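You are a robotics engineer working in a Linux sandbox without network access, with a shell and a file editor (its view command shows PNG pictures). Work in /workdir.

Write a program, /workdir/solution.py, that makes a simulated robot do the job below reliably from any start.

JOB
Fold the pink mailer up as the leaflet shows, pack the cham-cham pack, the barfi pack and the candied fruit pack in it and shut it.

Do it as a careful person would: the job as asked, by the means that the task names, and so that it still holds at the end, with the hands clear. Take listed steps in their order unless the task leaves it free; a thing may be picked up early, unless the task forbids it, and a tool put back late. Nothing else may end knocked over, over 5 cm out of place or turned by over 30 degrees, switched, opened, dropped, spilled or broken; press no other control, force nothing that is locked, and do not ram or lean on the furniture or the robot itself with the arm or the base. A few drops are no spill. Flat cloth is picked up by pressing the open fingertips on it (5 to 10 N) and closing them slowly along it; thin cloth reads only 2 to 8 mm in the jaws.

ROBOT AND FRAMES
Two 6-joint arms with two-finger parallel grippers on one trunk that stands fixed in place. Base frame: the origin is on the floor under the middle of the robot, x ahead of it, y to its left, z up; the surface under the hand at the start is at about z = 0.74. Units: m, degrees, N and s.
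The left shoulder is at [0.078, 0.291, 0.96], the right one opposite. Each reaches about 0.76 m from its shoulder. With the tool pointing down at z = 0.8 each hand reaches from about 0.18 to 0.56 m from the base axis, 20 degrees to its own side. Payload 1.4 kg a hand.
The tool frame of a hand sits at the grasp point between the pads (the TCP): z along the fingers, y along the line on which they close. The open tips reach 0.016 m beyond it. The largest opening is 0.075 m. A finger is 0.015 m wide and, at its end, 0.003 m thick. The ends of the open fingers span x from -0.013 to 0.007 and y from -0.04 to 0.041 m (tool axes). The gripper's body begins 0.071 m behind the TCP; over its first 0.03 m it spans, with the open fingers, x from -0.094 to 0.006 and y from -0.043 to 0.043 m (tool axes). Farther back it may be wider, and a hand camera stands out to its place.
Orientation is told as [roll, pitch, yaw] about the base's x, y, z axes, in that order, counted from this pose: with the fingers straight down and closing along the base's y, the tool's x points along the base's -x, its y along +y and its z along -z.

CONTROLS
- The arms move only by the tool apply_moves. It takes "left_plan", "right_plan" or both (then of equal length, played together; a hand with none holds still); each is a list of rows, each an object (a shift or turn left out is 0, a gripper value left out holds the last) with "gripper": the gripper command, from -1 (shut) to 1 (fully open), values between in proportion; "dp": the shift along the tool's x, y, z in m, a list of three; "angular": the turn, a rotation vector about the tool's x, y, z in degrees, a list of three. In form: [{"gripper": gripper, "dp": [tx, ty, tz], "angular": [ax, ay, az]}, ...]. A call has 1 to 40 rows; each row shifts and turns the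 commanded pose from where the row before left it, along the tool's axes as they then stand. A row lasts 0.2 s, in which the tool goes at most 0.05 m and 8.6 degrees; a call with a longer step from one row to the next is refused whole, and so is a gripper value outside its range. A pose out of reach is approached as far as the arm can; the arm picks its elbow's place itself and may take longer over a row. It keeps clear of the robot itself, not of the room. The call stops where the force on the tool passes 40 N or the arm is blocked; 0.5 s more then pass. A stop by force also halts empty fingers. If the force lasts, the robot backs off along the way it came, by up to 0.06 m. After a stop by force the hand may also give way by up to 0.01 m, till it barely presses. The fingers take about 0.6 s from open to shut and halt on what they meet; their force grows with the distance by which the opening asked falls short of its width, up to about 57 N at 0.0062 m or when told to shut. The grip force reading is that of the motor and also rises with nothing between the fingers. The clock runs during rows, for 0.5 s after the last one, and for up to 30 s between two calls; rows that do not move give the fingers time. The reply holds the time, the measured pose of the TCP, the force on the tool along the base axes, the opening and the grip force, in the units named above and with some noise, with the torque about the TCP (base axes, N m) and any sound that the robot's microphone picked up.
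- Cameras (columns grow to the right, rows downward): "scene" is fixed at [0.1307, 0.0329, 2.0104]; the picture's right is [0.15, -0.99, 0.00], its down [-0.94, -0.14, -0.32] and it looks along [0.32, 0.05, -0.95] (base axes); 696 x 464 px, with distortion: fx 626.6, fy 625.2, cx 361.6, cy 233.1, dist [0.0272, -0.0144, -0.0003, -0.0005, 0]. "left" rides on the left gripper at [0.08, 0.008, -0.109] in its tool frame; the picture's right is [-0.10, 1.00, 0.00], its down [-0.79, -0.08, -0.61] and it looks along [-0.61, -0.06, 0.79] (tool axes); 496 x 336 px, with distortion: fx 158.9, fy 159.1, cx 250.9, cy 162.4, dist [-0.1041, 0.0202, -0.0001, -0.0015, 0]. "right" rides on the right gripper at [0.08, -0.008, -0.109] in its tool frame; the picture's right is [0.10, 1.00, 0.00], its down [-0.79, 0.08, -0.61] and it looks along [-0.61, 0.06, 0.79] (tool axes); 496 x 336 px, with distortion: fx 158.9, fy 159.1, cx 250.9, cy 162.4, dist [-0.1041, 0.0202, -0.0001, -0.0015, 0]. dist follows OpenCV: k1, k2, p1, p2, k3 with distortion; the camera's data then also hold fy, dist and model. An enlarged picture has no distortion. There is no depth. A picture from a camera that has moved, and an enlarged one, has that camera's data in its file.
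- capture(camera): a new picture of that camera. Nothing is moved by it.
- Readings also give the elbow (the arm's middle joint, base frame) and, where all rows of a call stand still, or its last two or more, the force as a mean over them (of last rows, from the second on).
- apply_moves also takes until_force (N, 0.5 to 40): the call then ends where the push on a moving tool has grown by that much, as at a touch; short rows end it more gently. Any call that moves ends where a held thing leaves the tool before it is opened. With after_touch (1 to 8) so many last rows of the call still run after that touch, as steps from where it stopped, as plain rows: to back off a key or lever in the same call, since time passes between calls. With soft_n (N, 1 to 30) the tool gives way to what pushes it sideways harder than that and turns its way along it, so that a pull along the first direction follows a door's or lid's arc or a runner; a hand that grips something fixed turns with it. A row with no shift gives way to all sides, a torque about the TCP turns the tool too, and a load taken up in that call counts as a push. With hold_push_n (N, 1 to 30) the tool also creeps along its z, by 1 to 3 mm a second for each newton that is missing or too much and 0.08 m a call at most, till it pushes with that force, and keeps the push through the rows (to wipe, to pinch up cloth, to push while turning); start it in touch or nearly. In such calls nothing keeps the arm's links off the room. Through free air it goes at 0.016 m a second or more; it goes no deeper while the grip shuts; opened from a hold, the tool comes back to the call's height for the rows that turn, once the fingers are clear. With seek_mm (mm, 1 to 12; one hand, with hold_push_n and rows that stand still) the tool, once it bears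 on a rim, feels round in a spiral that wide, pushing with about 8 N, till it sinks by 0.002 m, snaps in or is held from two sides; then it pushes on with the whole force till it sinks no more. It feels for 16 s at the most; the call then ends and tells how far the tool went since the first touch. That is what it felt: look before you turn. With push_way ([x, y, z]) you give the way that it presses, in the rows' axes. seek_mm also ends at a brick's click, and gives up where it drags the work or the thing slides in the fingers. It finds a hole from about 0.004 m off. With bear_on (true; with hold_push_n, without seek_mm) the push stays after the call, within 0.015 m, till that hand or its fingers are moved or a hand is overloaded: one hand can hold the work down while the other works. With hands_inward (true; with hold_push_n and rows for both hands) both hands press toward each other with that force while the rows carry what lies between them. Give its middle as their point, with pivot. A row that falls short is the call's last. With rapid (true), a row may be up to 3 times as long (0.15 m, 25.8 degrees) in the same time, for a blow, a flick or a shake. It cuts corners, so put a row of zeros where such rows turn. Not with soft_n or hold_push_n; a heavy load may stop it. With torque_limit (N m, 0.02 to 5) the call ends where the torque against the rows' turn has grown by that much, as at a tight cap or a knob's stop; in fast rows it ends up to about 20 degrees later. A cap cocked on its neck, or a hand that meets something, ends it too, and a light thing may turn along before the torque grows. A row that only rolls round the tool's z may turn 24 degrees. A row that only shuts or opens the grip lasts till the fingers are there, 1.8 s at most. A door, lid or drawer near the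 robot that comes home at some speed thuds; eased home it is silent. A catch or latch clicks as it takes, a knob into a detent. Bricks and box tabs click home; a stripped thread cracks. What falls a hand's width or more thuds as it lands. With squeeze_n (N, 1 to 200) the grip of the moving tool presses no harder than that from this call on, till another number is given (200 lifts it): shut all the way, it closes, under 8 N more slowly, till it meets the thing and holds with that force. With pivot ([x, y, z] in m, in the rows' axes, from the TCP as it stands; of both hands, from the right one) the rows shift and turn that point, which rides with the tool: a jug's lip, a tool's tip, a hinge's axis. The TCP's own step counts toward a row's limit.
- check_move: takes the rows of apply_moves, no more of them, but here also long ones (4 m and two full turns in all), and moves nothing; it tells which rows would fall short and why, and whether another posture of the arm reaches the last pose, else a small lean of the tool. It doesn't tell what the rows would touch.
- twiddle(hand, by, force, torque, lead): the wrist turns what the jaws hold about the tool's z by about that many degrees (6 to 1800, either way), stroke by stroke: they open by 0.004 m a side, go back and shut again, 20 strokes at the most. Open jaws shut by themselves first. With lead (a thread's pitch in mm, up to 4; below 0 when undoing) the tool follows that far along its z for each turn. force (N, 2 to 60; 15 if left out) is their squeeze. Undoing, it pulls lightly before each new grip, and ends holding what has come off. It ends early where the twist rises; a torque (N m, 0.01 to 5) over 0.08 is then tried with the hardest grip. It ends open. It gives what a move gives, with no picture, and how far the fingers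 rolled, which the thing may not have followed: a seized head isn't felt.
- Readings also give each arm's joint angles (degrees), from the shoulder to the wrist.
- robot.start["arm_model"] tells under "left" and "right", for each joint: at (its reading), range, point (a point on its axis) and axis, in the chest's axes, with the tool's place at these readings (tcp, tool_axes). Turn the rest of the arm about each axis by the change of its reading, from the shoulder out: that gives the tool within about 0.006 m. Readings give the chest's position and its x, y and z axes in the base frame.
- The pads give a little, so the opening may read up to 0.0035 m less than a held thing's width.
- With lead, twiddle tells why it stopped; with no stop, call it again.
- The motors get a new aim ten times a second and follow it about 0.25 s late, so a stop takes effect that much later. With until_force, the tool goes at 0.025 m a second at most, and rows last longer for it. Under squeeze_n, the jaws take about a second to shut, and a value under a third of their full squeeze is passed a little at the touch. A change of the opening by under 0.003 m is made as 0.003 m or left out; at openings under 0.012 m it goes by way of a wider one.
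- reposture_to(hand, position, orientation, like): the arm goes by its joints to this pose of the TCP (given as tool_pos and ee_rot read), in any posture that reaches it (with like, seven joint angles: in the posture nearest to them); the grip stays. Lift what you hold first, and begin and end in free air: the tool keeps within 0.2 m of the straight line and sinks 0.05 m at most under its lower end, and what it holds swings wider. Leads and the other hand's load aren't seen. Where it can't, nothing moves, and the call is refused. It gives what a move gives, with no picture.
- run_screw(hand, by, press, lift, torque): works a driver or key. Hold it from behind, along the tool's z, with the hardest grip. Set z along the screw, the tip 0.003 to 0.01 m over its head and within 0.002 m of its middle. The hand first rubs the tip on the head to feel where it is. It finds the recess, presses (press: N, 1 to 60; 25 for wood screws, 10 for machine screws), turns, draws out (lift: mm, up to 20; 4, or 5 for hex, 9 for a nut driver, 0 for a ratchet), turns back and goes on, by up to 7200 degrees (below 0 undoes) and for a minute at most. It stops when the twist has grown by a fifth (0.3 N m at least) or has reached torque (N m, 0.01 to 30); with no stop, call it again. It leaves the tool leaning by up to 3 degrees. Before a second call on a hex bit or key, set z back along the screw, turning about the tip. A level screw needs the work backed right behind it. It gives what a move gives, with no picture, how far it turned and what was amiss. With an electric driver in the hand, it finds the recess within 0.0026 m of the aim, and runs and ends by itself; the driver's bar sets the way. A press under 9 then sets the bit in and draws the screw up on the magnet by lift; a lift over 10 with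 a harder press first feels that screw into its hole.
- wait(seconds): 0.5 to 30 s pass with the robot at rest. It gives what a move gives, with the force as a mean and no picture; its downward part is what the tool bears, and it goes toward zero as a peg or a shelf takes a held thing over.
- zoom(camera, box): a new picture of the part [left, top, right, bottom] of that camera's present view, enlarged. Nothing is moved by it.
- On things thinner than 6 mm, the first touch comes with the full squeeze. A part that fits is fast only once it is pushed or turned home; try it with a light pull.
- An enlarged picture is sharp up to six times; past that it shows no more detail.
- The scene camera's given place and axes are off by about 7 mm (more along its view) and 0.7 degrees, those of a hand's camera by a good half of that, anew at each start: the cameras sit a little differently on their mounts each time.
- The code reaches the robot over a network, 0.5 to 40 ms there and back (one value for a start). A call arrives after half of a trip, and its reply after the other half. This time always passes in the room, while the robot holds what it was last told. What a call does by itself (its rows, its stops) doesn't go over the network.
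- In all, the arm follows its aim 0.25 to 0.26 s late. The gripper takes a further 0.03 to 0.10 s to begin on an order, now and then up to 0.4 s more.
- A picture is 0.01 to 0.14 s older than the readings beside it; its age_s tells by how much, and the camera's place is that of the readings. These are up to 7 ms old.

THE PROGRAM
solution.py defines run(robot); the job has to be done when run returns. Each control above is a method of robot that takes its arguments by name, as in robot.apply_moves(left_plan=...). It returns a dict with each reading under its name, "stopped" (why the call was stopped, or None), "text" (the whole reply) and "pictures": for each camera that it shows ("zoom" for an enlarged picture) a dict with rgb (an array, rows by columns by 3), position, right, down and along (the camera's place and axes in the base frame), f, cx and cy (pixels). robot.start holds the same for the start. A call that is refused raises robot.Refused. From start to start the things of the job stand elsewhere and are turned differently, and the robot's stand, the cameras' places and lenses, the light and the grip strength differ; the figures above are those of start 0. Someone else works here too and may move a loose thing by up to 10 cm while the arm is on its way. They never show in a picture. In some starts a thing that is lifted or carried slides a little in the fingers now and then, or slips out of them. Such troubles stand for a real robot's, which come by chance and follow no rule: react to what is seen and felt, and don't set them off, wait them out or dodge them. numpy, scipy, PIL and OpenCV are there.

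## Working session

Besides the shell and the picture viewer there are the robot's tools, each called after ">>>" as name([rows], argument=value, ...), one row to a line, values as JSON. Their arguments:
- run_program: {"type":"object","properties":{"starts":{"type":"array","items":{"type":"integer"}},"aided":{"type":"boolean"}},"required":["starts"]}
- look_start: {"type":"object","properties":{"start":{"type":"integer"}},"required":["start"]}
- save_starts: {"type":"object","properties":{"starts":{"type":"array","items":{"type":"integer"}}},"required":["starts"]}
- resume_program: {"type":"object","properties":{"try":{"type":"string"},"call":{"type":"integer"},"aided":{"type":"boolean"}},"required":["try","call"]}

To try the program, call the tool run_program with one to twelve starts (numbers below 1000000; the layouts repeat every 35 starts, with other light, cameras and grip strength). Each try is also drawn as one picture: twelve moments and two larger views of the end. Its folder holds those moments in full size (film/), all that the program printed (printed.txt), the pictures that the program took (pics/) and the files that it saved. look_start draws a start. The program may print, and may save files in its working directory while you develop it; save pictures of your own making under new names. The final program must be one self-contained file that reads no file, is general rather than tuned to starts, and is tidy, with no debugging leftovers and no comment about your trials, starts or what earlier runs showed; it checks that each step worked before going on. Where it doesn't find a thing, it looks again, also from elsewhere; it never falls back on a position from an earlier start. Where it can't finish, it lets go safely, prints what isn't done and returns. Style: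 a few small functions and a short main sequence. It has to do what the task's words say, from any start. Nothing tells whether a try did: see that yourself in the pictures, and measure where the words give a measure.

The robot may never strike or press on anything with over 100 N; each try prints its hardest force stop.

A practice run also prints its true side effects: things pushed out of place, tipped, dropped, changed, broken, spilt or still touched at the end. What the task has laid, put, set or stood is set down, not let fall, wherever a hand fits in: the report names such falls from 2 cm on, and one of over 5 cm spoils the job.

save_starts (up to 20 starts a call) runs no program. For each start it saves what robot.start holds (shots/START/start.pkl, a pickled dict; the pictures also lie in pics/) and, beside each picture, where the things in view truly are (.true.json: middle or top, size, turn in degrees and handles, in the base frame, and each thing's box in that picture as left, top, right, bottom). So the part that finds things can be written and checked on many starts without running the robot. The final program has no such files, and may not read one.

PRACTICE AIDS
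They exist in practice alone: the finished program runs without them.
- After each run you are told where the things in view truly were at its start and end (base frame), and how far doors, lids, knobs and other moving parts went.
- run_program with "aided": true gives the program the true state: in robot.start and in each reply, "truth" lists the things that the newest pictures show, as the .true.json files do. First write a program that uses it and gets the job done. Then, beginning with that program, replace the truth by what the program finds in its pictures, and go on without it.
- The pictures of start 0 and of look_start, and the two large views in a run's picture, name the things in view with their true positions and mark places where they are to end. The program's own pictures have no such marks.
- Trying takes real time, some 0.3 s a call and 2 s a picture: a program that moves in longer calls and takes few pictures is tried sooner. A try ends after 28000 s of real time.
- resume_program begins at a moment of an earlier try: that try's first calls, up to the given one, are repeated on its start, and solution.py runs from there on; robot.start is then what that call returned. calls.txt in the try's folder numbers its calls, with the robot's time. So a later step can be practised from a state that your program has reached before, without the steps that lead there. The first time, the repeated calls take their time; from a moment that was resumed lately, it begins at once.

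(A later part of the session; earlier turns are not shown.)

>>> run_program(starts=[39,55,20,22,53,54,66,56,36,44,4,17], aided=true)

```text
start 39: the program ran to its end; ended at 641 s after 314 calls; force stops 0; side effects: none; picture: runs/081_start39/film.png
truly, at the start (base frame, m): pink mailer middle [0.413, -0.038, 0.741], turned -68.0 degrees; cham-cham pack middle [0.364, -0.327, 0.752], turned 31.0 degrees; pink mailer inside top [0.416, -0.036, 0.743], turned -68.0 degrees; barfi pack middle [0.533, 0.194, 0.75], turned 72.0 degrees; candied fruit pack middle [0.507, -0.348, 0.75], turned 49.0 degrees; press spindle middle [0.398, -0.592, 0.786], turned 90.0 degrees; steel leg sleeve middle [0.372, -0.537, 0.773], turned -90.0 degrees; brass pillar sleeve middle [0.424, -0.537, 0.789], turned -90.0 degrees; steel leg sleeve middle [0.372, -0.482, 0.773], turned -90.0 degrees; brass pillar sleeve middle [0.424, -0.482, 0.789], turned -90.0 degrees; peg board middle [0.398, -0.507, 0.754], turned -90.0 degrees; steel leg sleeve middle [0.372, -0.427, 0.773], turned -90.0 degrees; brass pillar sleeve middle [0.424, -0.427, 0.789], turned -90.0 degrees; almond pot middle [0.533, 0.595, 0.758], turned -81.0 degrees; pistachio pot middle [0.613, 0.595, 0.758], turned -90.0 degrees; green cradle middle [0.589, -0.527, 0.746], turned -90.0 degrees
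truly, at the end (base frame, m): pink mailer middle [0.392, -0.014, 0.741], turned -91.0 degrees; cham-cham pack middle [0.403, -0.017, 0.755], turned 89.0 degrees; pink mailer inside top [0.396, -0.014, 0.743], turned -91.0 degrees; barfi pack middle [0.533, 0.194, 0.75], turned 72.0 degrees; candied fruit pack middle [0.507, -0.348, 0.75], turned 49.0 degrees; pink mailer right lid wing middle [0.442, -0.113, 0.85], turned to 0.5 degrees (shut 90.0, open 0.0); pink mailer tuck flap middle [0.445, -0.015, 0.925], turned to 0.0 degrees (shut 90.0, open 0.0); pink mailer left lid wing middle [0.446, 0.083, 0.85], turned to 0.6 degrees (shut 90.0, open 0.0); pink mailer right wall top middle [0.39, -0.099, 0.799], turned to 91.2 degrees (shut 90.0, open 0.0); pink mailer lid middle [0.445, -0.015, 0.849], turned to -0.0 degrees (shut 90.0, open 0.0); pink mailer left wall top middle [0.394, 0.071, 0.799], turned to 93.5 degrees (shut 90.0, open 0.0); pink mailer right outer wall middle [0.39, -0.103, 0.771], turned to 89.5 degrees (shut 90.0, open 0.0); pink mailer right inner wall middle [0.39, -0.096, 0.771], turned to 88.1 degrees (shut 90.0, open 0.0); pink mailer left outer wall middle [0.394, 0.074, 0.771], turned to 89.5 degrees (shut 90.0, open 0.0); pink mailer left inner wall middle [0.394, 0.067, 0.771], turned to 85.7 degrees (shut 90.0, open 0.0); pink mailer back wall middle [0.444, -0.015, 0.771], turned to 89.5 degrees (shut 90.0, open 0.0)
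truly, parts that move: pink mailer right front ear turns from 90 (shut) to 0 (open) degrees: -0 at the start, -13.6 to 154.5 on the way, 89.4 at the end; pink mailer left inner wall turns from 90 (shut) to 0 (open) degrees: -0 at the start, -0 to 111.5 on the way, 85.7 at the end; pink mailer left wall top turns from 90 (shut) to 0 (open) degrees: -0 at the start, -0 to 93.6 on the way, 93.5 at the end; pink mailer right wall top turns from 90 (shut) to 0 (open) degrees: -0 at the start, -0 to 92.7 on the way, 91.2 at the end; pink mailer right outer wall turns from 90 (shut) to 0 (open) degrees: -0 at the start, -0 to 90.5 on the way, 89.5 at the end; pink mailer right inner wall turns from 90 (shut) to 0 (open) degrees: -0 at the start, -0 to 110.8 on the way, 88.1 at the end; pink mailer front wall turns from 90 (shut) to 0 (open) degrees: 0 at the start, 0 to 141.3 on the way, 89.2 at the end; pink mailer left outer wall turns from 90 (shut) to 0 (open) degrees: -0 at the start, -0 to 90.4 on the way, 89.5 at the end
given up: the barfi pack could not be put in

start 55: the program ran to its end; ended at 707 s after 313 calls; force stops 1, the hardest at 40 N; side effects: none; picture: runs/081_start55/film.png
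truly, at the start (base frame, m): pink mailer middle [0.378, -0.052, 0.741], turned -81.0 degrees; cham-cham pack middle [0.566, -0.274, 0.752], turned -46.0 degrees; pink mailer inside top [0.382, -0.051, 0.743], turned -81.0 degrees; barfi pack middle [0.313, 0.268, 0.75], turned -152.0 degrees; candied fruit pack middle [0.433, -0.327, 0.75], turned -6.0 degrees; pink mailer right inner wall middle [0.406, -0.231, 0.741], turned to -0.0 degrees (shut 90.0, open 0.0); pink mailer right wall top middle [0.402, -0.2, 0.741], turned to -0.0 degrees (shut 90.0, open 0.0); pink mailer right front ear middle [0.317, -0.17, 0.741], turned to -0.0 degrees (shut 90.0, open 0.0); brass pillar sleeve middle [0.374, -0.427, 0.789], turned -90.0 degrees; pink mailer right outer wall middle [0.396, -0.168, 0.741], turned to -0.0 degrees (shut 90.0, open 0.0); steel leg sleeve middle [0.322, -0.427, 0.773], turned -90.0 degrees; pink mailer left front ear middle [0.283, 0.042, 0.741], turned to -0.0 degrees (shut 90.0, open 0.0); pink mailer right back ear middle [0.473, -0.145, 0.741], turned to 0.0 degrees (shut 90.0, open 0.0); brass pillar sleeve middle [0.374, -0.482, 0.789], turned -90.0 degrees; pink mailer left wall top middle [0.355, 0.096, 0.741], turned to -0.0 degrees (shut 90.0, open 0.0); pink mailer left inner wall middle [0.35, 0.127, 0.741], turned to -0.0 degrees (shut 90.0, open 0.0)
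truly, at the end (base frame, m): pink mailer left wall top middle [0.465, 0.072, 0.799], turned to 93.3 degrees (shut 90.0, open 0.0); pink mailer right wall top middle [0.464, -0.098, 0.799], turned to 91.3 degrees (shut 90.0, open 0.0); pink mailer left outer wall middle [0.465, 0.075, 0.771], turned to 89.5 degrees (shut 90.0, open 0.0); pink mailer right outer wall middle [0.464, -0.102, 0.771], turned to 89.5 degrees (shut 90.0, open 0.0); pink mailer left lid wing middle [0.466, 0.064, 0.776], turned to 90.1 degrees (shut 90.0, open 0.0); pink mailer left inner wall middle [0.465, 0.068, 0.771], turned to 86.0 degrees (shut 90.0, open 0.0); pink mailer right lid wing middle [0.465, -0.089, 0.776], turned to 93.4 degrees (shut 90.0, open 0.0); pink mailer right inner wall middle [0.464, -0.095, 0.771], turned to 88.0 degrees (shut 90.0, open 0.0); brass pillar sleeve middle [0.374, -0.427, 0.789], turned -90.0 degrees; pink mailer lid middle [0.465, -0.013, 0.797], turned to 91.5 degrees (shut 90.0, open 0.0); pink mailer front wall middle [0.412, -0.013, 0.77], turned to 89.3 degrees (shut 90.0, open 0.0); steel leg sleeve middle [0.322, -0.427, 0.773], turned -90.0 degrees; brass pillar sleeve middle [0.374, -0.482, 0.789], turned -90.0 degrees; steel leg sleeve middle [0.322, -0.482, 0.773], turned -90.0 degrees; brass pillar sleeve middle [0.374, -0.537, 0.789], turned -90.0 degrees; peg board middle [0.348, -0.507, 0.754], turned -90.0 degrees
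truly, parts that move: pink mailer right inner wall turns from 90 (shut) to 0 (open) degrees: -0 at the start, -0 to 111.1 on the way, 88 at the end; pink mailer right wall top turns from 90 (shut) to 0 (open) degrees: -0 at the start, -0 to 93.2 on the way, 91.3 at the end; pink mailer right front ear turns from 90 (shut) to 0 (open) degrees: -0 at the start, -17.5 to 153 on the way, 89.4 at the end; pink mailer right outer wall turns from 90 (shut) to 0 (open) degrees: -0 at the start, -0 to 90.5 on the way, 89.5 at the end; pink mailer left front ear turns from 90 (shut) to 0 (open) degrees: -0 at the start, -17.5 to 154.7 on the way, 89.4 at the end; pink mailer right back ear turns from 90 (shut) to 0 (open) degrees: 0 at the start, 0 to 164.3 on the way, 89.5 at the end; pink mailer left wall top turns from 90 (shut) to 0 (open) degrees: -0 at the start, -0 to 93.5 on the way, 93.3 at the end; pink mailer left inner wall turns from 90 (shut) to 0 (open) degrees: -0 at the start, -0 to 111.6 on the way, 86 at the end

start 20: the program ran to its end; ended at 738 s after 326 calls; force stops 0; side effects: none; picture: runs/081_start20/film.png
truly, at the start (base frame, m): pink mailer middle [0.378, -0.052, 0.741], turned -81.0 degrees; cham-cham pack middle [0.566, -0.274, 0.752], turned -46.0 degrees; pink mailer inside top [0.382, -0.051, 0.743], turned -81.0 degrees; barfi pack middle [0.313, 0.268, 0.75], turned -152.0 degrees; candied fruit pack middle [0.433, -0.327, 0.75], turned -6.0 degrees; pink mailer left wall top middle [0.355, 0.096, 0.741], turned to -0.0 degrees (shut 90.0, open 0.0); pink mailer left outer wall middle [0.36, 0.064, 0.741], turned to -0.0 degrees (shut 90.0, open 0.0); pink mailer left inner wall middle [0.35, 0.127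, 0.741], turned to -0.0 degrees (shut 90.0, open 0.0); pink mailer left front ear middle [0.283, 0.042, 0.741], turned to -0.0 degrees (shut 90.0, open 0.0); steel leg sleeve middle [0.322, -0.482, 0.773], turned -90.0 degrees; pink mailer left back ear middle [0.439, 0.067, 0.741], turned to 0.0 degrees (shut 90.0, open 0.0); steel leg sleeve middle [0.322, -0.537, 0.773], turned -90.0 degrees; steel leg sleeve middle [0.322, -0.427, 0.773], turned -90.0 degrees; press spindle middle [0.348, -0.592, 0.786], turned 90.0 degrees; brass pillar sleeve middle [0.374, -0.482, 0.789], turned -90.0 degrees; brass pillar sleeve middle [0.374, -0.537, 0.789], turned -90.0 degrees
truly, at the end (base frame, m): pink mailer right wall top middle [0.463, -0.099, 0.799], turned to 91.2 degrees (shut 90.0, open 0.0); pink mailer left wall top middle [0.464, 0.072, 0.799], turned to 93.2 degrees (shut 90.0, open 0.0); pink mailer left outer wall middle [0.464, 0.075, 0.771], turned to 89.5 degrees (shut 90.0, open 0.0); pink mailer right outer wall middle [0.463, -0.102, 0.771], turned to 89.5 degrees (shut 90.0, open 0.0); pink mailer left lid wing middle [0.465, 0.064, 0.776], turned to 90.1 degrees (shut 90.0, open 0.0); pink mailer right lid wing middle [0.465, -0.089, 0.776], turned to 92.8 degrees (shut 90.0, open 0.0); pink mailer right inner wall middle [0.463, -0.095, 0.771], turned to 88.1 degrees (shut 90.0, open 0.0); pink mailer left inner wall middle [0.464, 0.068, 0.771], turned to 86.1 degrees (shut 90.0, open 0.0); brass pillar sleeve middle [0.374, -0.427, 0.789], turned -90.0 degrees; pink mailer lid middle [0.464, -0.013, 0.797], turned to 91.5 degrees (shut 90.0, open 0.0); pink mailer front wall middle [0.412, -0.013, 0.77], turned to 89.3 degrees (shut 90.0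, open 0.0); pink mailer tuck flap middle [0.415, -0.013, 0.769], turned to 88.1 degrees (shut 90.0, open 0.0); steel leg sleeve middle [0.322, -0.427, 0.773], turned -90.0 degrees; pink mailer back wall middle [0.514, -0.014, 0.771], turned to 91.2 degrees (shut 90.0, open 0.0); brass pillar sleeve middle [0.374, -0.482, 0.789], turned -90.0 degrees; steel leg sleeve middle [0.322, -0.482, 0.773], turned -90.0 degrees
truly, parts that move: pink mailer left wall top turns from 90 (shut) to 0 (open) degrees: -0 at the start, -0 to 98.2 on the way, 93.2 at the end; pink mailer left outer wall turns from 90 (shut) to 0 (open) degrees: -0 at the start, -0 to 90.4 on the way, 89.5 at the end; pink mailer left inner wall turns from 90 (shut) to 0 (open) degrees: -0 at the start, -0 to 111.2 on the way, 86.1 at the end; pink mailer left front ear turns from 90 (shut) to 0 (open) degrees: -0 at the start, -14 to 155.5 on the way, 89.4 at the end; pink mailer left back ear turns from 90 (shut) to 0 (open) degrees: 0 at the start, 0 to 166 on the way, 89.5 at the end; pink mailer right front ear turns from 90 (shut) to 0 (open) degrees: -0 at the start, -14 to 153.4 on the way, 89.4 at the end; pink mailer right inner wall turns from 90 (shut) to 0 (open) degrees: -0 at the start, -0 to 111.2 on the way, 88.1 at the end; pink mailer right wall top turns from 90 (shut) to 0 (open) degrees: -0 at the start, -0 to 92.9 on the way, 91.2 at the end

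start 22: the program ran to its end; ended at 815 s after 370 calls; force stops 1, the hardest at 40 N; side effects: none; picture: runs/081_start22/film.png
truly, at the start (base frame, m): pink mailer middle [0.406, -0.029, 0.741], turned -66.0 degrees; cham-cham pack middle [0.472, -0.317, 0.752], turned -83.0 degrees; pink mailer inside top [0.409, -0.028, 0.743], turned -66.0 degrees; barfi pack middle [0.42, 0.261, 0.75], turned -99.0 degrees; candied fruit pack middle [0.394, -0.246, 0.75], turned 13.0 degrees; pink mailer left front ear middle [0.29, 0.038, 0.741], turned to -0.0 degrees (shut 90.0, open 0.0); pink mailer left wall top middle [0.346, 0.108, 0.741], turned to -0.0 degrees (shut 90.0, open 0.0); pink mailer left outer wall middle [0.359, 0.078, 0.741], turned to -0.0 degrees (shut 90.0, open 0.0); pink mailer left inner wall middle [0.333, 0.137, 0.741], turned to -0.0 degrees (shut 90.0, open 0.0); pink mailer front wall middle [0.332, -0.061, 0.741], turned to 0.0 degrees (shut 90.0, open 0.0); pink mailer left back ear middle [0.435, 0.101, 0.741], turned to 0.0 degrees (shut 90.0, open 0.0); pink mailer right front ear middle [0.376, -0.159, 0.741], turned to -0.0 degrees (shut 90.0, open 0.0); pink mailer back wall middle [0.48, 0.003, 0.741], turned to -0.0 degrees (shut 90.0, open 0.0); pink mailer right outer wall middle [0.453, -0.137, 0.741], turned to -0.0 degrees (shut 90.0, open 0.0); pink mailer right wall top middle [0.466, -0.167, 0.741], turned to -0.0 degrees (shut 90.0, open 0.0); pink mailer left lid wing middle [0.513, 0.125, 0.741], turned to 0.0 degrees (shut 90.0, open 0.0)
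truly, at the end (base frame, m): pink mailer right wall top middle [0.454, -0.108, 0.799], turned to 91.0 degrees (shut 90.0, open 0.0); pink mailer left wall top middle [0.459, 0.063, 0.799], turned to 92.8 degrees (shut 90.0, open 0.0); pink mailer right outer wall middle [0.454, -0.111, 0.771], turned to 89.5 degrees (shut 90.0, open 0.0); pink mailer left outer wall middle [0.459, 0.066, 0.771], turned to 89.5 degrees (shut 90.0, open 0.0); pink mailer right lid wing middle [0.456, -0.098, 0.776], turned to 93.7 degrees (shut 90.0, open 0.0); pink mailer right inner wall middle [0.455, -0.104, 0.771], turned to 88.3 degrees (shut 90.0, open 0.0); pink mailer left lid wing middle [0.46, 0.054, 0.776], turned to 91.2 degrees (shut 90.0, open 0.0); pink mailer left inner wall middle [0.459, 0.059, 0.771], turned to 86.5 degrees (shut 90.0, open 0.0); brass pillar sleeve middle [0.424, -0.427, 0.789], turned -90.0 degrees; steel leg sleeve middle [0.372, -0.427, 0.773], turned -90.0 degrees; pink mailer lid middle [0.457, -0.023, 0.797], turned to 91.4 degrees (shut 90.0, open 0.0); pink mailer front wall middle [0.405, -0.021, 0.77], turned to 89.1 degrees (shut 90.0, open 0.0); pink mailer tuck flap middle [0.408, -0.021, 0.769], turned to 88.2 degrees (shut 90.0, open 0.0); pink mailer back wall middle [0.508, -0.024, 0.771], turned to 91.3 degrees (shut 90.0, open 0.0); brass pillar sleeve middle [0.424, -0.482, 0.789], turned -90.0 degrees; steel leg sleeve middle [0.372, -0.482, 0.773], turned -90.0 degrees
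truly, parts that move: pink mailer left front ear turns from 90 (shut) to 0 (open) degrees: -0 at the start, -20.9 to 153.1 on the way, 89.4 at the end; pink mailer left wall top turns from 90 (shut) to 0 (open) degrees: -0 at the start, -0 to 98 on the way, 92.8 at the end; pink mailer left outer wall turns from 90 (shut) to 0 (open) degrees: -0 at the start, -0 to 90.4 on the way, 89.5 at the end; pink mailer left inner wall turns from 90 (shut) to 0 (open) degrees: -0 at the start, -0 to 111 on the way, 86.5 at the end; pink mailer front wall turns from 90 (shut) to 0 (open) degrees: 0 at the start, 0 to 143.9 on the way, 89.1 at the end; pink mailer left back ear turns from 90 (shut) to 0 (open) degrees: 0 at the start, 0 to 165.5 on the way, 89.5 at the end; pink mailer right front ear turns from 90 (shut) to 0 (open) degrees: -0 at the start, -20.9 to 153.4 on the way, 89.4 at the end; pink mailer back wall turns from 90 (shut) to 0 (open) degrees: -0 at the start, -0 to 91.3 on the way, 91.3 at the end

start 53: the program ran to its end; ended at 784 s after 363 calls; force stops 0; side effects: none; picture: runs/081_start53/film.png
truly, at the start (base frame, m): pink mailer middle [0.44, -0.031, 0.741], turned -71.0 degrees; cham-cham pack middle [0.493, -0.274, 0.752], turned -10.0 degrees; pink mailer inside top [0.444, -0.029, 0.743], turned -71.0 degrees; barfi pack middle [0.422, 0.214, 0.75], turned 179.0 degrees; candied fruit pack middle [0.451, -0.352, 0.75], turned 160.0 degrees; pink mailer left front ear middle [0.331, 0.045, 0.741], turned to -0.0 degrees (shut 90.0, open 0.0); steel leg sleeve middle [0.372, -0.477, 0.773], turned -90.0 degrees; steel leg sleeve middle [0.372, -0.532, 0.773], turned -90.0 degrees; steel leg sleeve middle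 [0.372, -0.587, 0.773], turned -90.0 degrees; brass pillar sleeve middle [0.424, -0.477, 0.789], turned -90.0 degrees; brass pillar sleeve middle [0.424, -0.532, 0.789], turned -90.0 degrees; pink mailer left wall top middle [0.392, 0.111, 0.741], turned to -0.0 degrees (shut 90.0, open 0.0); pink mailer left inner wall middle [0.382, 0.141, 0.741], turned to -0.0 degrees (shut 90.0, open 0.0); pink mailer left outer wall middle [0.402, 0.081, 0.741], turned to -0.0 degrees (shut 90.0, open 0.0); brass pillar sleeve middle [0.424, -0.587, 0.789], turned -90.0 degrees; pink mailer front wall middle [0.364, -0.057, 0.741], turned to 0.0 degrees (shut 90.0, open 0.0)
truly, at the end (base frame, m): pink mailer middle [0.466, 0.001, 0.741], turned -89.0 degrees; pink mailer right wall top middle [0.468, -0.084, 0.799], turned to 91.9 degrees (shut 90.0, open 0.0); pink mailer left wall top middle [0.464, 0.087, 0.799], turned to 93.7 degrees (shut 90.0, open 0.0); pink mailer right outer wall middle [0.468, -0.087, 0.771], turned to 89.5 degrees (shut 90.0, open 0.0); pink mailer left outer wall middle [0.464, 0.09, 0.771], turned to 89.5 degrees (shut 90.0, open 0.0); pink mailer right lid wing middle [0.469, -0.074, 0.776], turned to 93.2 degrees (shut 90.0, open 0.0); pink mailer right inner wall middle [0.468, -0.08, 0.771], turned to 87.4 degrees (shut 90.0, open 0.0); pink mailer left lid wing middle [0.466, 0.077, 0.776], turned to 93.9 degrees (shut 90.0, open 0.0); pink mailer left inner wall middle [0.464, 0.083, 0.771], turned to 85.6 degrees (shut 90.0, open 0.0); pink mailer lid middle [0.466, 0.001, 0.797], turned to 91.5 degrees (shut 90.0, open 0.0); pink mailer front wall middle [0.414, 0.0, 0.77], turned to 89.3 degrees (shut 90.0, open 0.0); pink mailer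 tuck flap middle [0.417, 0.0, 0.769], turned to 88.1 degrees (shut 90.0, open 0.0); pink mailer back wall middle [0.517, 0.002, 0.771], turned to 91.2 degrees (shut 90.0, open 0.0); brass pillar sleeve middle [0.424, -0.477, 0.789], turned -90.0 degrees; steel leg sleeve middle [0.372, -0.477, 0.773], turned -90.0 degrees; brass pillar sleeve middle [0.424, -0.532, 0.789], turned -90.0 degrees
truly, parts that move: pink mailer left front ear turns from 90 (shut) to 0 (open) degrees: -0 at the start, -13.9 to 155.3 on the way, 89.4 at the end; pink mailer left wall top turns from 90 (shut) to 0 (open) degrees: -0 at the start, -0 to 98 on the way, 93.7 at the end; pink mailer left inner wall turns from 90 (shut) to 0 (open) degrees: -0 at the start, -0 to 110.8 on the way, 85.6 at the end; pink mailer left outer wall turns from 90 (shut) to 0 (open) degrees: -0 at the start, -0 to 90.4 on the way, 89.5 at the end; pink mailer front wall turns from 90 (shut) to 0 (open) degrees: 0 at the start, 0 to 141.5 on the way, 89.3 at the end; pink mailer right front ear turns from 90 (shut) to 0 (open) degrees: -0 at the start, -13.9 to 153.3 on the way, 89.4 at the end; pink mailer right wall top turns from 90 (shut) to 0 (open) degrees: -0 at the start, -0 to 93.6 on the way, 91.9 at the end; pink mailer right inner wall turns from 90 (shut) to 0 (open) degrees: -0 at the start, -0 to 111 on the way, 87.4 at the end

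start 54: the program ran to its end; ended at 747 s after 342 calls; force stops 0; side effects: none; picture: runs/081_start54/film.png
truly, at the start (base frame, m): pink mailer middle [0.476, 0.055, 0.741], turned -90.0 degrees; cham-cham pack middle [0.571, -0.272, 0.752], turned 71.0 degrees; pink mailer inside top [0.48, 0.055, 0.743], turned -90.0 degrees; barfi pack middle [0.612, 0.26, 0.75], turned -177.0 degrees; candied fruit pack middle [0.652, -0.146, 0.75], turned 18.0 degrees; pink mailer left front ear middle [0.398, 0.163, 0.741], turned to -0.0 degrees (shut 90.0, open 0.0); pink mailer left outer wall middle [0.477, 0.173, 0.741], turned to -0.0 degrees (shut 90.0, open 0.0); pink mailer front wall middle [0.396, 0.056, 0.741], turned to 0.0 degrees (shut 90.0, open 0.0); pink mailer left wall top middle [0.477, 0.205, 0.741], turned to -0.0 degrees (shut 90.0, open 0.0); pink mailer left inner wall middle [0.478, 0.236, 0.741], turned to -0.0 degrees (shut 90.0, open 0.0); pink mailer right front ear middle [0.397, -0.052, 0.741], turned to -0.0 degrees (shut 90.0, open 0.0); pink mailer right inner wall middle [0.475, -0.126, 0.741], turned to -0.0 degrees (shut 90.0, open 0.0); pink mailer right wall top middle [0.476, -0.095, 0.741], turned to -0.0 degrees (shut 90.0, open 0.0); pink mailer right outer wall middle [0.476, -0.062, 0.741], turned to -0.0 degrees (shut 90.0, open 0.0); steel leg sleeve middle [0.422, -0.377, 0.773], turned -90.0 degrees; brass pillar sleeve middle [0.474, -0.377, 0.789], turned -90.0 degrees
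truly, at the end (base frame, m): pink mailer left wall top middle [0.46, 0.076, 0.799], turned to 94.7 degrees (shut 90.0, open 0.0); pink mailer right wall top middle [0.461, -0.094, 0.799], turned to 91.8 degrees (shut 90.0, open 0.0); pink mailer left outer wall middle [0.46, 0.08, 0.771], turned to 89.5 degrees (shut 90.0, open 0.0); pink mailer left lid wing middle [0.462, 0.067, 0.776], turned to 91.9 degrees (shut 90.0, open 0.0); pink mailer right outer wall middle [0.461, -0.097, 0.771], turned to 89.5 degrees (shut 90.0, open 0.0); pink mailer left inner wall middle [0.46, 0.073, 0.771], turned to 84.6 degrees (shut 90.0, open 0.0); pink mailer right lid wing middle [0.462, -0.085, 0.776], turned to 92.1 degrees (shut 90.0, open 0.0); pink mailer right inner wall middle [0.461, -0.09, 0.771], turned to 87.5 degrees (shut 90.0, open 0.0); brass pillar sleeve middle [0.474, -0.377, 0.789], turned -90.0 degrees; steel leg sleeve middle [0.422, -0.377, 0.773], turned -90.0 degrees; pink mailer lid middle [0.461, -0.009, 0.797], turned to 91.5 degrees (shut 90.0, open 0.0); brass pillar sleeve middle [0.474, -0.432, 0.789], turned -90.0 degrees; steel leg sleeve middle [0.422, -0.432, 0.773], turned -90.0 degrees; pink mailer front wall middle [0.409, -0.009, 0.77], turned to 89.2 degrees (shut 90.0, open 0.0); pink mailer tuck flap middle [0.412, -0.009, 0.769], turned to 88.0 degrees (shut 90.0, open 0.0); pink mailer back wall middle [0.512, -0.009, 0.771], turned to 91.2 degrees (shut 90.0, open 0.0)
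truly, parts that move: pink mailer left front ear turns from 90 (shut) to 0 (open) degrees: -0 at the start, -14.9 to 152.8 on the way, 89.4 at the end; pink mailer left outer wall turns from 90 (shut) to 0 (open) degrees: -0 at the start, -0 to 90.4 on the way, 89.5 at the end; pink mailer front wall turns from 90 (shut) to 0 (open) degrees: 0 at the start, 0 to 141.9 on the way, 89.2 at the end; pink mailer left wall top turns from 90 (shut) to 0 (open) degrees: -0 at the start, -0 to 96.3 on the way, 94.7 at the end; pink mailer left inner wall turns from 90 (shut) to 0 (open) degrees: -0 at the start, -0 to 111.3 on the way, 84.6 at the end; pink mailer right front ear turns from 90 (shut) to 0 (open) degrees: -0 at the start, -14.9 to 154.8 on the way, 89.4 at the end; pink mailer right inner wall turns from 90 (shut) to 0 (open) degrees: -0 at the start, -0 to 111 on the way, 87.5 at the end; pink mailer right wall top turns from 90 (shut) to 0 (open) degrees: -0 at the start, -0 to 93.5 on the way, 91.8 at the end

start 66: the program ran to its end; ended at 648 s after 320 calls; force stops 0; side effects: none; picture: runs/081_start66/film.png
truly, at the start (base frame, m): pink mailer middle [0.444, 0.133, 0.741], turned -84.0 degrees; cham-cham pack middle [0.396, -0.177, 0.752], turned 145.0 degrees; pink mailer inside top [0.448, 0.134, 0.743], turned -84.0 degrees; barfi pack middle [0.357, 0.395, 0.75], turned 11.0 degrees; candied fruit pack middle [0.612, -0.038, 0.75], turned 61.0 degrees; pink mailer left front ear middle [0.354, 0.232, 0.741], turned to -0.0 degrees (shut 90.0, open 0.0); pink mailer right front ear middle [0.376, 0.018, 0.741], turned to -0.0 degrees (shut 90.0, open 0.0); pink mailer left wall top middle [0.428, 0.282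, 0.741], turned to -0.0 degrees (shut 90.0, open 0.0); pink mailer left outer wall middle [0.431, 0.25, 0.741], turned to -0.0 degrees (shut 90.0, open 0.0); pink mailer left inner wall middle [0.425, 0.313, 0.741], turned to -0.0 degrees (shut 90.0, open 0.0); pink mailer front wall middle [0.364, 0.125, 0.741], turned to 0.0 degrees (shut 90.0, open 0.0); pink mailer right wall top middle [0.459, -0.016, 0.741], turned to -0.0 degrees (shut 90.0, open 0.0); pink mailer right outer wall middle [0.456, 0.016, 0.741], turned to -0.0 degrees (shut 90.0, open 0.0); pink mailer right inner wall middle [0.463, -0.047, 0.741], turned to -0.0 degrees (shut 90.0, open 0.0); pink mailer left back ear middle [0.511, 0.248, 0.741], turned to 0.0 degrees (shut 90.0, open 0.0); pink mailer back wall middle [0.524, 0.142, 0.741], turned to -0.0 degrees (shut 90.0, open 0.0)
truly, at the end (base frame, m): pink mailer middle [0.397, 0.14, 0.741], turned -93.0 degrees; cham-cham pack middle [0.517, -0.223, 0.752], turned -156.0 degrees; pink mailer inside top [0.401, 0.14, 0.743], turned -93.0 degrees; barfi pack middle [0.357, 0.395, 0.75], turned 11.0 degrees; candied fruit pack middle [0.62, -0.111, 0.75], turned 86.0 degrees; pink mailer left front ear middle [0.369, 0.228, 0.772], turned to 87.8 degrees (shut 90.0, open 0.0); brass pillar sleeve middle [0.424, -0.277, 0.789], turned -90.0 degrees; steel leg sleeve middle [0.372, -0.277, 0.773], turned -90.0 degrees; pink mailer left inner wall middle [0.408, 0.321, 0.742], turned to -0.0 degrees (shut 90.0, open 0.0); pink mailer left back ear middle [0.457, 0.222, 0.777], turned to 90.2 degrees (shut 90.0, open 0.0); pink mailer left wall top middle [0.406, 0.29, 0.742], turned to 0.1 degrees (shut 90.0, open 0.0); pink mailer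 left lid wing middle [0.53, 0.231, 0.819], turned to 0.6 degrees (shut 90.0, open 0.0); pink mailer left outer wall middle [0.404, 0.258, 0.742], turned to 0.1 degrees (shut 90.0, open 0.0); brass pillar sleeve middle [0.424, -0.332, 0.789], turned -90.0 degrees; steel leg sleeve middle [0.372, -0.332, 0.773], turned -90.0 degrees; pink mailer right inner wall middle [0.389, -0.009, 0.785], turned to 69.9 degrees (shut 90.0, open 0.0)
truly, parts that move: pink mailer left front ear turns from 90 (shut) to 0 (open) degrees: -0 at the start, -14.7 to 153.4 on the way, 87.8 at the end; pink mailer right front ear turns from 90 (shut) to 0 (open) degrees: -0 at the start, -14.7 to 154.6 on the way, 88 at the end; pink mailer left wall top turns from 90 (shut) to 0 (open) degrees: -0 at the start, -0 to 0.1 on the way, 0.1 at the end; pink mailer left outer wall turns from 90 (shut) to 0 (open) degrees: -0 at the start, -0 to 6.8 on the way, 0.1 at the end; pink mailer left inner wall turns from 90 (shut) to 0 (open) degrees: -0 at the start, -0 to -0 on the way, -0 at the end; pink mailer front wall turns from 90 (shut) to 0 (open) degrees: 0 at the start, 0 to 141.9 on the way, 81.1 at the end; pink mailer right wall top turns from 90 (shut) to 0 (open) degrees: -0 at the start, -0.1 to 70.4 on the way, 11.7 at the end; pink mailer right outer wall turns from 90 (shut) to 0 (open) degrees: -0 at the start, -0.1 to 90.6 on the way, 12.3 at the end
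given up: a side does not stay rolled

start 56: the program ran to its end; ended at 729 s after 321 calls; force stops 0; side effects: none; picture: runs/081_start56/film.png
truly, at the start (base frame, m): pink mailer middle [0.431, -0.067, 0.741], turned -34.0 degrees; cham-cham pack middle [0.359, -0.327, 0.752], turned -58.0 degrees; pink mailer inside top [0.434, -0.064, 0.743], turned -34.0 degrees; barfi pack middle [0.429, 0.283, 0.75], turned -28.0 degrees; candied fruit pack middle [0.682, -0.204, 0.75], turned 81.0 degrees; pink mailer left inner wall middle [0.282, 0.035, 0.741], turned to -0.0 degrees (shut 90.0, open 0.0); pink mailer left back ear middle [0.387, 0.059, 0.741], turned to 0.0 degrees (shut 90.0, open 0.0); pink mailer left wall top middle [0.308, 0.017, 0.741], turned to -0.0 degrees (shut 90.0, open 0.0); pink mailer left outer wall middle [0.334, -0.001, 0.741], turned to -0.0 degrees (shut 90.0, open 0.0); pink mailer front wall middle [0.386, -0.133, 0.741], turned to 0.0 degrees (shut 90.0, open 0.0); pink mailer left lid wing middle [0.44, 0.12, 0.741], turned to 0.0 degrees (shut 90.0, open 0.0); pink mailer right front ear middle [0.475, -0.193, 0.741], turned to -0.0 degrees (shut 90.0, open 0.0); pink mailer left front ear middle [0.298, -0.072, 0.741], turned to -0.0 degrees (shut 90.0, open 0.0); pink mailer back wall middle [0.477, -0.001, 0.741], turned to -0.0 degrees (shut 90.0, open 0.0); pink mailer lid middle [0.521, 0.064, 0.741], turned to -0.0 degrees (shut 90.0, open 0.0); pink mailer right outer wall middle [0.528, -0.134, 0.741], turned to -0.0 degrees (shut 90.0, open 0.0)
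truly, at the end (base frame, m): pink mailer left wall top middle [0.473, 0.085, 0.799], turned to 94.4 degrees (shut 90.0, open 0.0); pink mailer right wall top middle [0.474, -0.086, 0.799], turned to 91.5 degrees (shut 90.0, open 0.0); pink mailer left outer wall middle [0.473, 0.088, 0.771], turned to 89.5 degrees (shut 90.0, open 0.0); pink mailer left lid wing middle [0.474, 0.076, 0.776], turned to 90.6 degrees (shut 90.0, open 0.0); pink mailer right outer wall middle [0.474, -0.089, 0.771], turned to 89.5 degrees (shut 90.0, open 0.0); pink mailer left inner wall middle [0.473, 0.081, 0.771], turned to 84.9 degrees (shut 90.0, open 0.0); pink mailer right lid wing middle [0.475, -0.077, 0.776], turned to 92.7 degrees (shut 90.0, open 0.0); pink mailer right inner wall middle [0.474, -0.082, 0.771], turned to 87.7 degrees (shut 90.0, open 0.0); pink mailer lid middle [0.474, -0.001, 0.797], turned to 91.4 degrees (shut 90.0, open 0.0); pink mailer front wall middle [0.422, -0.001, 0.77], turned to 89.1 degrees (shut 90.0, open 0.0); pink mailer tuck flap middle [0.425, -0.001, 0.769], turned to 88.2 degrees (shut 90.0, open 0.0); pink mailer back wall middle [0.525, 0.0, 0.771], turned to 91.3 degrees (shut 90.0, open 0.0); brass pillar sleeve middle [0.424, -0.477, 0.789], turned -90.0 degrees; steel leg sleeve middle [0.372, -0.477, 0.773], turned -90.0 degrees; brass pillar sleeve middle [0.424, -0.532, 0.789], turned -90.0 degrees; steel leg sleeve middle [0.372, -0.532, 0.773], turned -90.0 degrees
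truly, parts that move: pink mailer left inner wall turns from 90 (shut) to 0 (open) degrees: -0 at the start, -0 to 111.5 on the way, 84.9 at the end; pink mailer left back ear turns from 90 (shut) to 0 (open) degrees: 0 at the start, 0 to 163.1 on the way, 89.5 at the end; pink mailer left wall top turns from 90 (shut) to 0 (open) degrees: -0 at the start, -0 to 94.6 on the way, 94.4 at the end; pink mailer left outer wall turns from 90 (shut) to 0 (open) degrees: -0 at the start, -0 to 90.4 on the way, 89.5 at the end; pink mailer front wall turns from 90 (shut) to 0 (open) degrees: 0 at the start, 0 to 142 on the way, 89.1 at the end; pink mailer left lid wing turns from 90 (shut) to 0 (open) degrees: 0 at the start, -0.5 to 165.7 on the way, 90.6 at the end; pink mailer right front ear turns from 90 (shut) to 0 (open) degrees: -0 at the start, -14.9 to 153.5 on the way, 89.4 at the end; pink mailer left front ear turns from 90 (shut) to 0 (open) degrees: -0 at the start, -14.9 to 155.2 on the way, 89.4 at the end

start 36: the program ran to its end; ended at 849 s after 379 calls; force stops 0; side effects: none; picture: runs/081_start36/film.png
truly, at the start (base frame, m): pink mailer middle [0.416, 0.039, 0.741], turned 130.0 degrees; cham-cham pack middle [0.424, -0.27, 0.752], turned -25.0 degrees; pink mailer inside top [0.412, 0.036, 0.743], turned 130.0 degrees; barfi pack middle [0.391, 0.291, 0.75], turned -166.0 degrees; candied fruit pack middle [0.472, -0.183, 0.75], turned 164.0 degrees; pink mailer left lid wing middle [0.356, -0.139, 0.741], turned to 0.0 degrees (shut 90.0, open 0.0); brass pillar sleeve middle [0.324, -0.377, 0.789], turned -90.0 degrees; pink mailer left back ear middle [0.424, -0.094, 0.741], turned to 0.0 degrees (shut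 90.0, open 0.0); steel leg sleeve middle [0.272, -0.377, 0.773], turned -90.0 degrees; pink mailer right back ear middle [0.286, 0.071, 0.741], turned to 0.0 degrees (shut 90.0, open 0.0); pink mailer lid middle [0.293, -0.063, 0.741], turned to -0.0 degrees (shut 90.0, open 0.0); pink mailer right lid wing middle [0.23, 0.012, 0.741], turned to 0.0 degrees (shut 90.0, open 0.0); pink mailer tuck flap middle [0.236, -0.112, 0.741], turned to -0.0 degrees (shut 90.0, open 0.0); brass pillar sleeve middle [0.324, -0.432, 0.789], turned -90.0 degrees; pink mailer right wall top middle [0.319, 0.154, 0.741], turned to -0.0 degrees (shut 90.0, open 0.0); pink mailer right outer wall middle [0.34, 0.129, 0.741], turned to -0.0 degrees (shut 90.0, open 0.0)
truly, at the end (base frame, m): pink mailer right wall top middle [0.462, -0.094, 0.799], turned to 91.6 degrees (shut 90.0, open 0.0); pink mailer left wall top middle [0.461, 0.076, 0.799], turned to 93.3 degrees (shut 90.0, open 0.0); pink mailer right outer wall middle [0.462, -0.097, 0.771], turned to 89.5 degrees (shut 90.0, open 0.0); pink mailer left outer wall middle [0.46, 0.08, 0.771], turned to 89.5 degrees (shut 90.0, open 0.0); pink mailer right lid wing middle [0.463, -0.084, 0.776], turned to 93.8 degrees (shut 90.0, open 0.0); pink mailer right inner wall middle [0.462, -0.09, 0.771], turned to 87.7 degrees (shut 90.0, open 0.0); pink mailer left lid wing middle [0.462, 0.067, 0.776], turned to 92.1 degrees (shut 90.0, open 0.0); pink mailer left inner wall middle [0.461, 0.073, 0.771], turned to 86.0 degrees (shut 90.0, open 0.0); brass pillar sleeve middle [0.324, -0.377, 0.789], turned -90.0 degrees; pink mailer lid middle [0.462, -0.009, 0.797], turned to 91.5 degrees (shut 90.0, open 0.0); steel leg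 sleeve middle [0.272, -0.377, 0.773], turned -90.0 degrees; brass pillar sleeve middle [0.324, -0.432, 0.789], turned -90.0 degrees; pink mailer front wall middle [0.409, -0.009, 0.77], turned to 89.3 degrees (shut 90.0, open 0.0); pink mailer tuck flap middle [0.412, -0.009, 0.769], turned to 88.1 degrees (shut 90.0, open 0.0); pink mailer back wall middle [0.512, -0.008, 0.771], turned to 91.2 degrees (shut 90.0, open 0.0); steel leg sleeve middle [0.272, -0.432, 0.773], turned -90.0 degrees
truly, parts that move: pink mailer left lid wing turns from 90 (shut) to 0 (open) degrees: 0 at the start, 0 to 166.5 on the way, 92.1 at the end; pink mailer left back ear turns from 90 (shut) to 0 (open) degrees: 0 at the start, 0 to 166 on the way, 89.4 at the end; pink mailer right back ear turns from 90 (shut) to 0 (open) degrees: 0 at the start, 0 to 163 on the way, 89.5 at the end; pink mailer lid turns from 90 (shut) to 0 (open) degrees: -0 at the start, -2.1 to 91.5 on the way, 91.5 at the end; pink mailer right lid wing turns from 90 (shut) to 0 (open) degrees: 0 at the start, -0.5 to 168.1 on the way, 93.8 at the end; pink mailer tuck flap turns from 90 (shut) to 0 (open) degrees: -0 at the start, -0.8 to 117.7 on the way, 88.1 at the end; pink mailer right wall top turns from 90 (shut) to 0 (open) degrees: -0 at the start, -0 to 96 on the way, 91.6 at the end; pink mailer right outer wall turns from 90 (shut) to 0 (open) degrees: -0 at the start, -0 to 90.5 on the way, 89.5 at the end

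start 44: the program ran to its end; ended at 868 s after 400 calls; force stops 0; side effects: none; picture: runs/081_start44/film.png
truly, at the start (base frame, m): pink mailer middle [0.311, 0.017, 0.741], turned -95.0 degrees; cham-cham pack middle [0.348, -0.258, 0.752], turned -106.0 degrees; pink mailer inside top [0.315, 0.017, 0.743], turned -95.0 degrees; barfi pack middle [0.443, 0.32, 0.75], turned -22.0 degrees; candied fruit pack middle [0.458, -0.296, 0.75], turned 144.0 degrees; pink mailer left outer wall middle [0.32, 0.135, 0.741], turned to -0.0 degrees (shut 90.0, open 0.0); pink mailer right inner wall middle [0.296, -0.163, 0.741], turned to -0.0 degrees (shut 90.0, open 0.0); pink mailer left wall top middle [0.323, 0.167, 0.741], turned to -0.0 degrees (shut 90.0, open 0.0); pink mailer left back ear middle [0.398, 0.118, 0.741], turned to 0.0 degrees (shut 90.0, open 0.0); pink mailer right wall top middle [0.299, -0.132, 0.741], turned to -0.0 degrees (shut 90.0, open 0.0); pink mailer left front ear middle [0.241, 0.131, 0.741], turned to -0.0 degrees (shut 90.0, open 0.0); pink mailer left inner wall middle [0.326, 0.198, 0.741], turned to -0.0 degrees (shut 90.0, open 0.0); pink mailer back wall middle [0.391, 0.011, 0.741], turned to -0.0 degrees (shut 90.0, open 0.0); brass pillar sleeve middle [0.324, -0.377, 0.789], turned -90.0 degrees; pink mailer right outer wall middle [0.301, -0.1, 0.741], turned to -0.0 degrees (shut 90.0, open 0.0); pink mailer right back ear middle [0.381, -0.096, 0.741], turned to 0.0 degrees (shut 90.0, open 0.0)
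truly, at the end (base frame, m): pink mailer middle [0.59, 0.034, 0.741], turned -103.0 degrees; cham-cham pack middle [0.598, 0.026, 0.755], turned -102.0 degrees; barfi pack middle [0.602, 0.059, 0.777], turned -102.0 degrees; candied fruit pack middle [0.587, -0.003, 0.777], turned 169.0 degrees; pink mailer tuck flap middle [0.536, 0.047, 0.851], turned to 50.5 degrees (shut 90.0, open 0.0); brass pillar sleeve middle [0.324, -0.377, 0.789], turned -90.0 degrees; pink mailer right lid wing middle [0.57, -0.039, 0.811], turned to 91.9 degrees (shut 90.0, open 0.0); pink mailer right wall top middle [0.571, -0.049, 0.8], turned to 90.0 degrees (shut 90.0, open 0.0); pink mailer left lid wing middle [0.605, 0.109, 0.811], turned to 91.6 degrees (shut 90.0, open 0.0); pink mailer left wall top middle [0.609, 0.117, 0.799], turned to 93.1 degrees (shut 90.0, open 0.0); pink mailer right outer wall middle [0.57, -0.052, 0.771], turned to 89.5 degrees (shut 90.0, open 0.0); pink mailer right inner wall middle [0.572, -0.045, 0.771], turned to 89.3 degrees (shut 90.0, open 0.0); steel leg sleeve middle [0.272, -0.377, 0.773], turned -90.0 degrees; brass pillar sleeve middle [0.324, -0.432, 0.789], turned -90.0 degrees; pink mailer left outer wall middle [0.61, 0.121, 0.771], turned to 89.5 degrees (shut 90.0, open 0.0); pink mailer front wall middle [0.54, 0.046, 0.77], turned to 90.8 degrees (shut 90.0, open 0.0)
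truly, parts that move: pink mailer left outer wall turns from 90 (shut) to 0 (open) degrees: -0 at the start, -0 to 90.4 on the way, 89.5 at the end; pink mailer right inner wall turns from 90 (shut) to 0 (open) degrees: -0 at the start, -0 to 111 on the way, 89.3 at the end; pink mailer left wall top turns from 90 (shut) to 0 (open) degrees: -0 at the start, -0 to 98.3 on the way, 93.1 at the end; pink mailer left back ear turns from 90 (shut) to 0 (open) degrees: 0 at the start, 0 to 163.3 on the way, 89.5 at the end; pink mailer right wall top turns from 90 (shut) to 0 (open) degrees: -0 at the start, -0 to 91.7 on the way, 90 at the end; pink mailer left front ear turns from 90 (shut) to 0 (open) degrees: -0 at the start, -12.6 to 154.7 on the way, 89.5 at the end; pink mailer left inner wall turns from 90 (shut) to 0 (open) degrees: -0 at the start, -0 to 110.3 on the way, 86.1 at the end; pink mailer back wall turns from 90 (shut) to 0 (open) degrees: -0 at the start, -0 to 91.4 on the way, 91.2 at the end
given up: the lid does not stay shut

start 4: the program ran to its end; ended at 718 s after 319 calls; force stops 0; side effects: none; picture: runs/081_start4/film.png
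truly, at the start (base frame, m): pink mailer middle [0.413, -0.038, 0.741], turned -68.0 degrees; cham-cham pack middle [0.364, -0.327, 0.752], turned 31.0 degrees; pink mailer inside top [0.416, -0.036, 0.743], turned -68.0 degrees; barfi pack middle [0.533, 0.194, 0.75], turned 72.0 degrees; candied fruit pack middle [0.507, -0.348, 0.75], turned 49.0 degrees; pink mailer left front ear middle [0.299, 0.032, 0.741], turned to -0.0 degrees (shut 90.0, open 0.0); pink mailer left wall top middle [0.356, 0.101, 0.741], turned to -0.0 degrees (shut 90.0, open 0.0); pink mailer left outer wall middle [0.368, 0.071, 0.741], turned to -0.0 degrees (shut 90.0, open 0.0); pink mailer left inner wall middle [0.344, 0.13, 0.741], turned to -0.0 degrees (shut 90.0, open 0.0); pink mailer right front ear middle [0.38, -0.167, 0.741], turned to -0.0 degrees (shut 90.0, open 0.0); pink mailer front wall middle [0.338, -0.068, 0.741], turned to 0.0 degrees (shut 90.0, open 0.0); steel leg sleeve middle [0.372, -0.427, 0.773], turned -90.0 degrees; brass pillar sleeve middle [0.424, -0.427, 0.789], turned -90.0 degrees; pink mailer left back ear middle [0.445, 0.091, 0.741], turned to 0.0 degrees (shut 90.0, open 0.0); pink mailer right wall top middle [0.469, -0.177, 0.741], turned to -0.0 degrees (shut 90.0, open 0.0); pink mailer right inner wall middle [0.481, -0.206, 0.741], turned to -0.0 degrees (shut 90.0, open 0.0)
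truly, at the end (base frame, m): pink mailer right wall top middle [0.455, -0.107, 0.799], turned to 90.8 degrees (shut 90.0, open 0.0); pink mailer left wall top middle [0.46, 0.063, 0.799], turned to 94.5 degrees (shut 90.0, open 0.0); pink mailer right outer wall middle [0.455, -0.11, 0.771], turned to 89.5 degrees (shut 90.0, open 0.0); pink mailer left outer wall middle [0.46, 0.067, 0.771], turned to 89.5 degrees (shut 90.0, open 0.0); pink mailer right lid wing middle [0.456, -0.097, 0.776], turned to 93.5 degrees (shut 90.0, open 0.0); pink mailer right inner wall middle [0.455, -0.103, 0.771], turned to 88.5 degrees (shut 90.0, open 0.0); pink mailer left lid wing middle [0.461, 0.054, 0.776], turned to 92.6 degrees (shut 90.0, open 0.0); pink mailer left inner wall middle [0.46, 0.06, 0.771], turned to 84.8 degrees (shut 90.0, open 0.0); brass pillar sleeve middle [0.424, -0.427, 0.789], turned -90.0 degrees; steel leg sleeve middle [0.372, -0.427, 0.773], turned -90.0 degrees; pink mailer lid middle [0.458, -0.022, 0.797], turned to 91.4 degrees (shut 90.0, open 0.0); pink mailer front wall middle [0.406, -0.02, 0.77], turned to 89.1 degrees (shut 90.0, open 0.0); pink mailer back wall middle [0.509, -0.023, 0.771], turned to 91.3 degrees (shut 90.0, open 0.0); brass pillar sleeve middle [0.424, -0.482, 0.789], turned -90.0 degrees; steel leg sleeve middle [0.372, -0.482, 0.773], turned -90.0 degrees; peg board middle [0.398, -0.507, 0.754], turned -90.0 degrees
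truly, parts that move: pink mailer left front ear turns from 90 (shut) to 0 (open) degrees: -0 at the start, -14.9 to 155.4 on the way, 89.4 at the end; pink mailer left wall top turns from 90 (shut) to 0 (open) degrees: -0 at the start, -0 to 94.7 on the way, 94.5 at the end; pink mailer left outer wall turns from 90 (shut) to 0 (open) degrees: -0 at the start, -0 to 90.4 on the way, 89.5 at the end; pink mailer left inner wall turns from 90 (shut) to 0 (open) degrees: -0 at the start, -0 to 111 on the way, 84.8 at the end; pink mailer right front ear turns from 90 (shut) to 0 (open) degrees: -0 at the start, -14.9 to 154.1 on the way, 89.4 at the end; pink mailer front wall turns from 90 (shut) to 0 (open) degrees: 0 at the start, 0 to 141.9 on the way, 89.1 at the end; pink mailer left back ear turns from 90 (shut) to 0 (open) degrees: 0 at the start, 0 to 163.8 on the way, 89.5 at the end; pink mailer right wall top turns from 90 (shut) to 0 (open) degrees: -0 at the start, -0 to 92.9 on the way, 90.8 at the end

start 17: the program ran to its end; ended at 748 s after 333 calls; force stops 0; side effects: none; picture: runs/081_start17/film.png
truly, at the start (base frame, m): pink mailer middle [0.362, -0.003, 0.741], turned -67.0 degrees; cham-cham pack middle [0.399, -0.304, 0.752], turned -172.0 degrees; pink mailer inside top [0.366, -0.002, 0.743], turned -67.0 degrees; barfi pack middle [0.297, 0.319, 0.75], turned 78.0 degrees; candied fruit pack middle [0.529, -0.223, 0.75], turned 13.0 degrees; pink mailer left outer wall middle [0.316, 0.105, 0.741], turned to -0.0 degrees (shut 90.0, open 0.0); pink mailer left wall top middle [0.304, 0.135, 0.741], turned to -0.0 degrees (shut 90.0, open 0.0); pink mailer left inner wall middle [0.291, 0.164,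 0.741], turned to -0.0 degrees (shut 90.0, open 0.0); pink mailer right front ear middle [0.331, -0.133, 0.741], turned to -0.0 degrees (shut 90.0, open 0.0); pink mailer left back ear middle [0.393, 0.127, 0.741], turned to 0.0 degrees (shut 90.0, open 0.0); pink mailer left front ear middle [0.247, 0.065, 0.741], turned to -0.0 degrees (shut 90.0, open 0.0); pink mailer right inner wall middle [0.432, -0.17, 0.741], turned to -0.0 degrees (shut 90.0, open 0.0); pink mailer right wall top middle [0.42, -0.141, 0.741], turned to -0.0 degrees (shut 90.0, open 0.0); pink mailer right outer wall middle [0.408, -0.111, 0.741], turned to -0.0 degrees (shut 90.0, open 0.0); brass pillar sleeve middle [0.374, -0.377, 0.789], turned -90.0 degrees; pink mailer back wall middle [0.436, 0.028, 0.741], turned to -0.0 degrees (shut 90.0, open 0.0)
truly, at the end (base frame, m): pink mailer middle [0.464, -0.011, 0.741], turned -90.0 degrees; pink mailer right wall top middle [0.465, -0.096, 0.799], turned to 91.3 degrees (shut 90.0, open 0.0); pink mailer left wall top middle [0.464, 0.074, 0.799], turned to 94.6 degrees (shut 90.0, open 0.0); pink mailer right outer wall middle [0.465, -0.099, 0.771], turned to 89.5 degrees (shut 90.0, open 0.0); brass pillar sleeve middle [0.374, -0.377, 0.789], turned -90.0 degrees; pink mailer left outer wall middle [0.463, 0.078, 0.771], turned to 89.5 degrees (shut 90.0, open 0.0); pink mailer right lid wing middle [0.466, -0.087, 0.776], turned to 92.8 degrees (shut 90.0, open 0.0); pink mailer right inner wall middle [0.465, -0.092, 0.771], turned to 88.0 degrees (shut 90.0, open 0.0); pink mailer left lid wing middle [0.465, 0.065, 0.776], turned to 91.5 degrees (shut 90.0, open 0.0); pink mailer left inner wall middle [0.464, 0.07, 0.771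], turned to 84.7 degrees (shut 90.0, open 0.0); steel leg sleeve middle [0.322, -0.377, 0.773], turned -90.0 degrees; brass pillar sleeve middle [0.374, -0.432, 0.789], turned -90.0 degrees; pink mailer lid middle [0.464, -0.011, 0.797], turned to 91.4 degrees (shut 90.0, open 0.0); pink mailer front wall middle [0.412, -0.011, 0.77], turned to 89.1 degrees (shut 90.0, open 0.0); pink mailer tuck flap middle [0.415, -0.011, 0.769], turned to 88.2 degrees (shut 90.0, open 0.0); steel leg sleeve middle [0.322, -0.432, 0.773], turned -90.0 degrees
truly, parts that move: pink mailer left outer wall turns from 90 (shut) to 0 (open) degrees: -0 at the start, -0.1 to 90.4 on the way, 89.5 at the end; pink mailer left wall top turns from 90 (shut) to 0 (open) degrees: -0 at the start, -0 to 94.8 on the way, 94.6 at the end; pink mailer left inner wall turns from 90 (shut) to 0 (open) degrees: -0 at the start, -0 to 110.7 on the way, 84.7 at the end; pink mailer right front ear turns from 90 (shut) to 0 (open) degrees: -0 at the start, -17.3 to 153.7 on the way, 89.4 at the end; pink mailer left back ear turns from 90 (shut) to 0 (open) degrees: 0 at the start, 0 to 164.9 on the way, 89.4 at the end; pink mailer left front ear turns from 90 (shut) to 0 (open) degrees: -0 at the start, -17.3 to 154 on the way, 89.4 at the end; pink mailer right inner wall turns from 90 (shut) to 0 (open) degrees: -0 at the start, -0 to 111.2 on the way, 88 at the end; pink mailer right wall top turns from 90 (shut) to 0 (open) degrees: -0 at the start, -0 to 93.2 on the way, 91.3 at the end
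```

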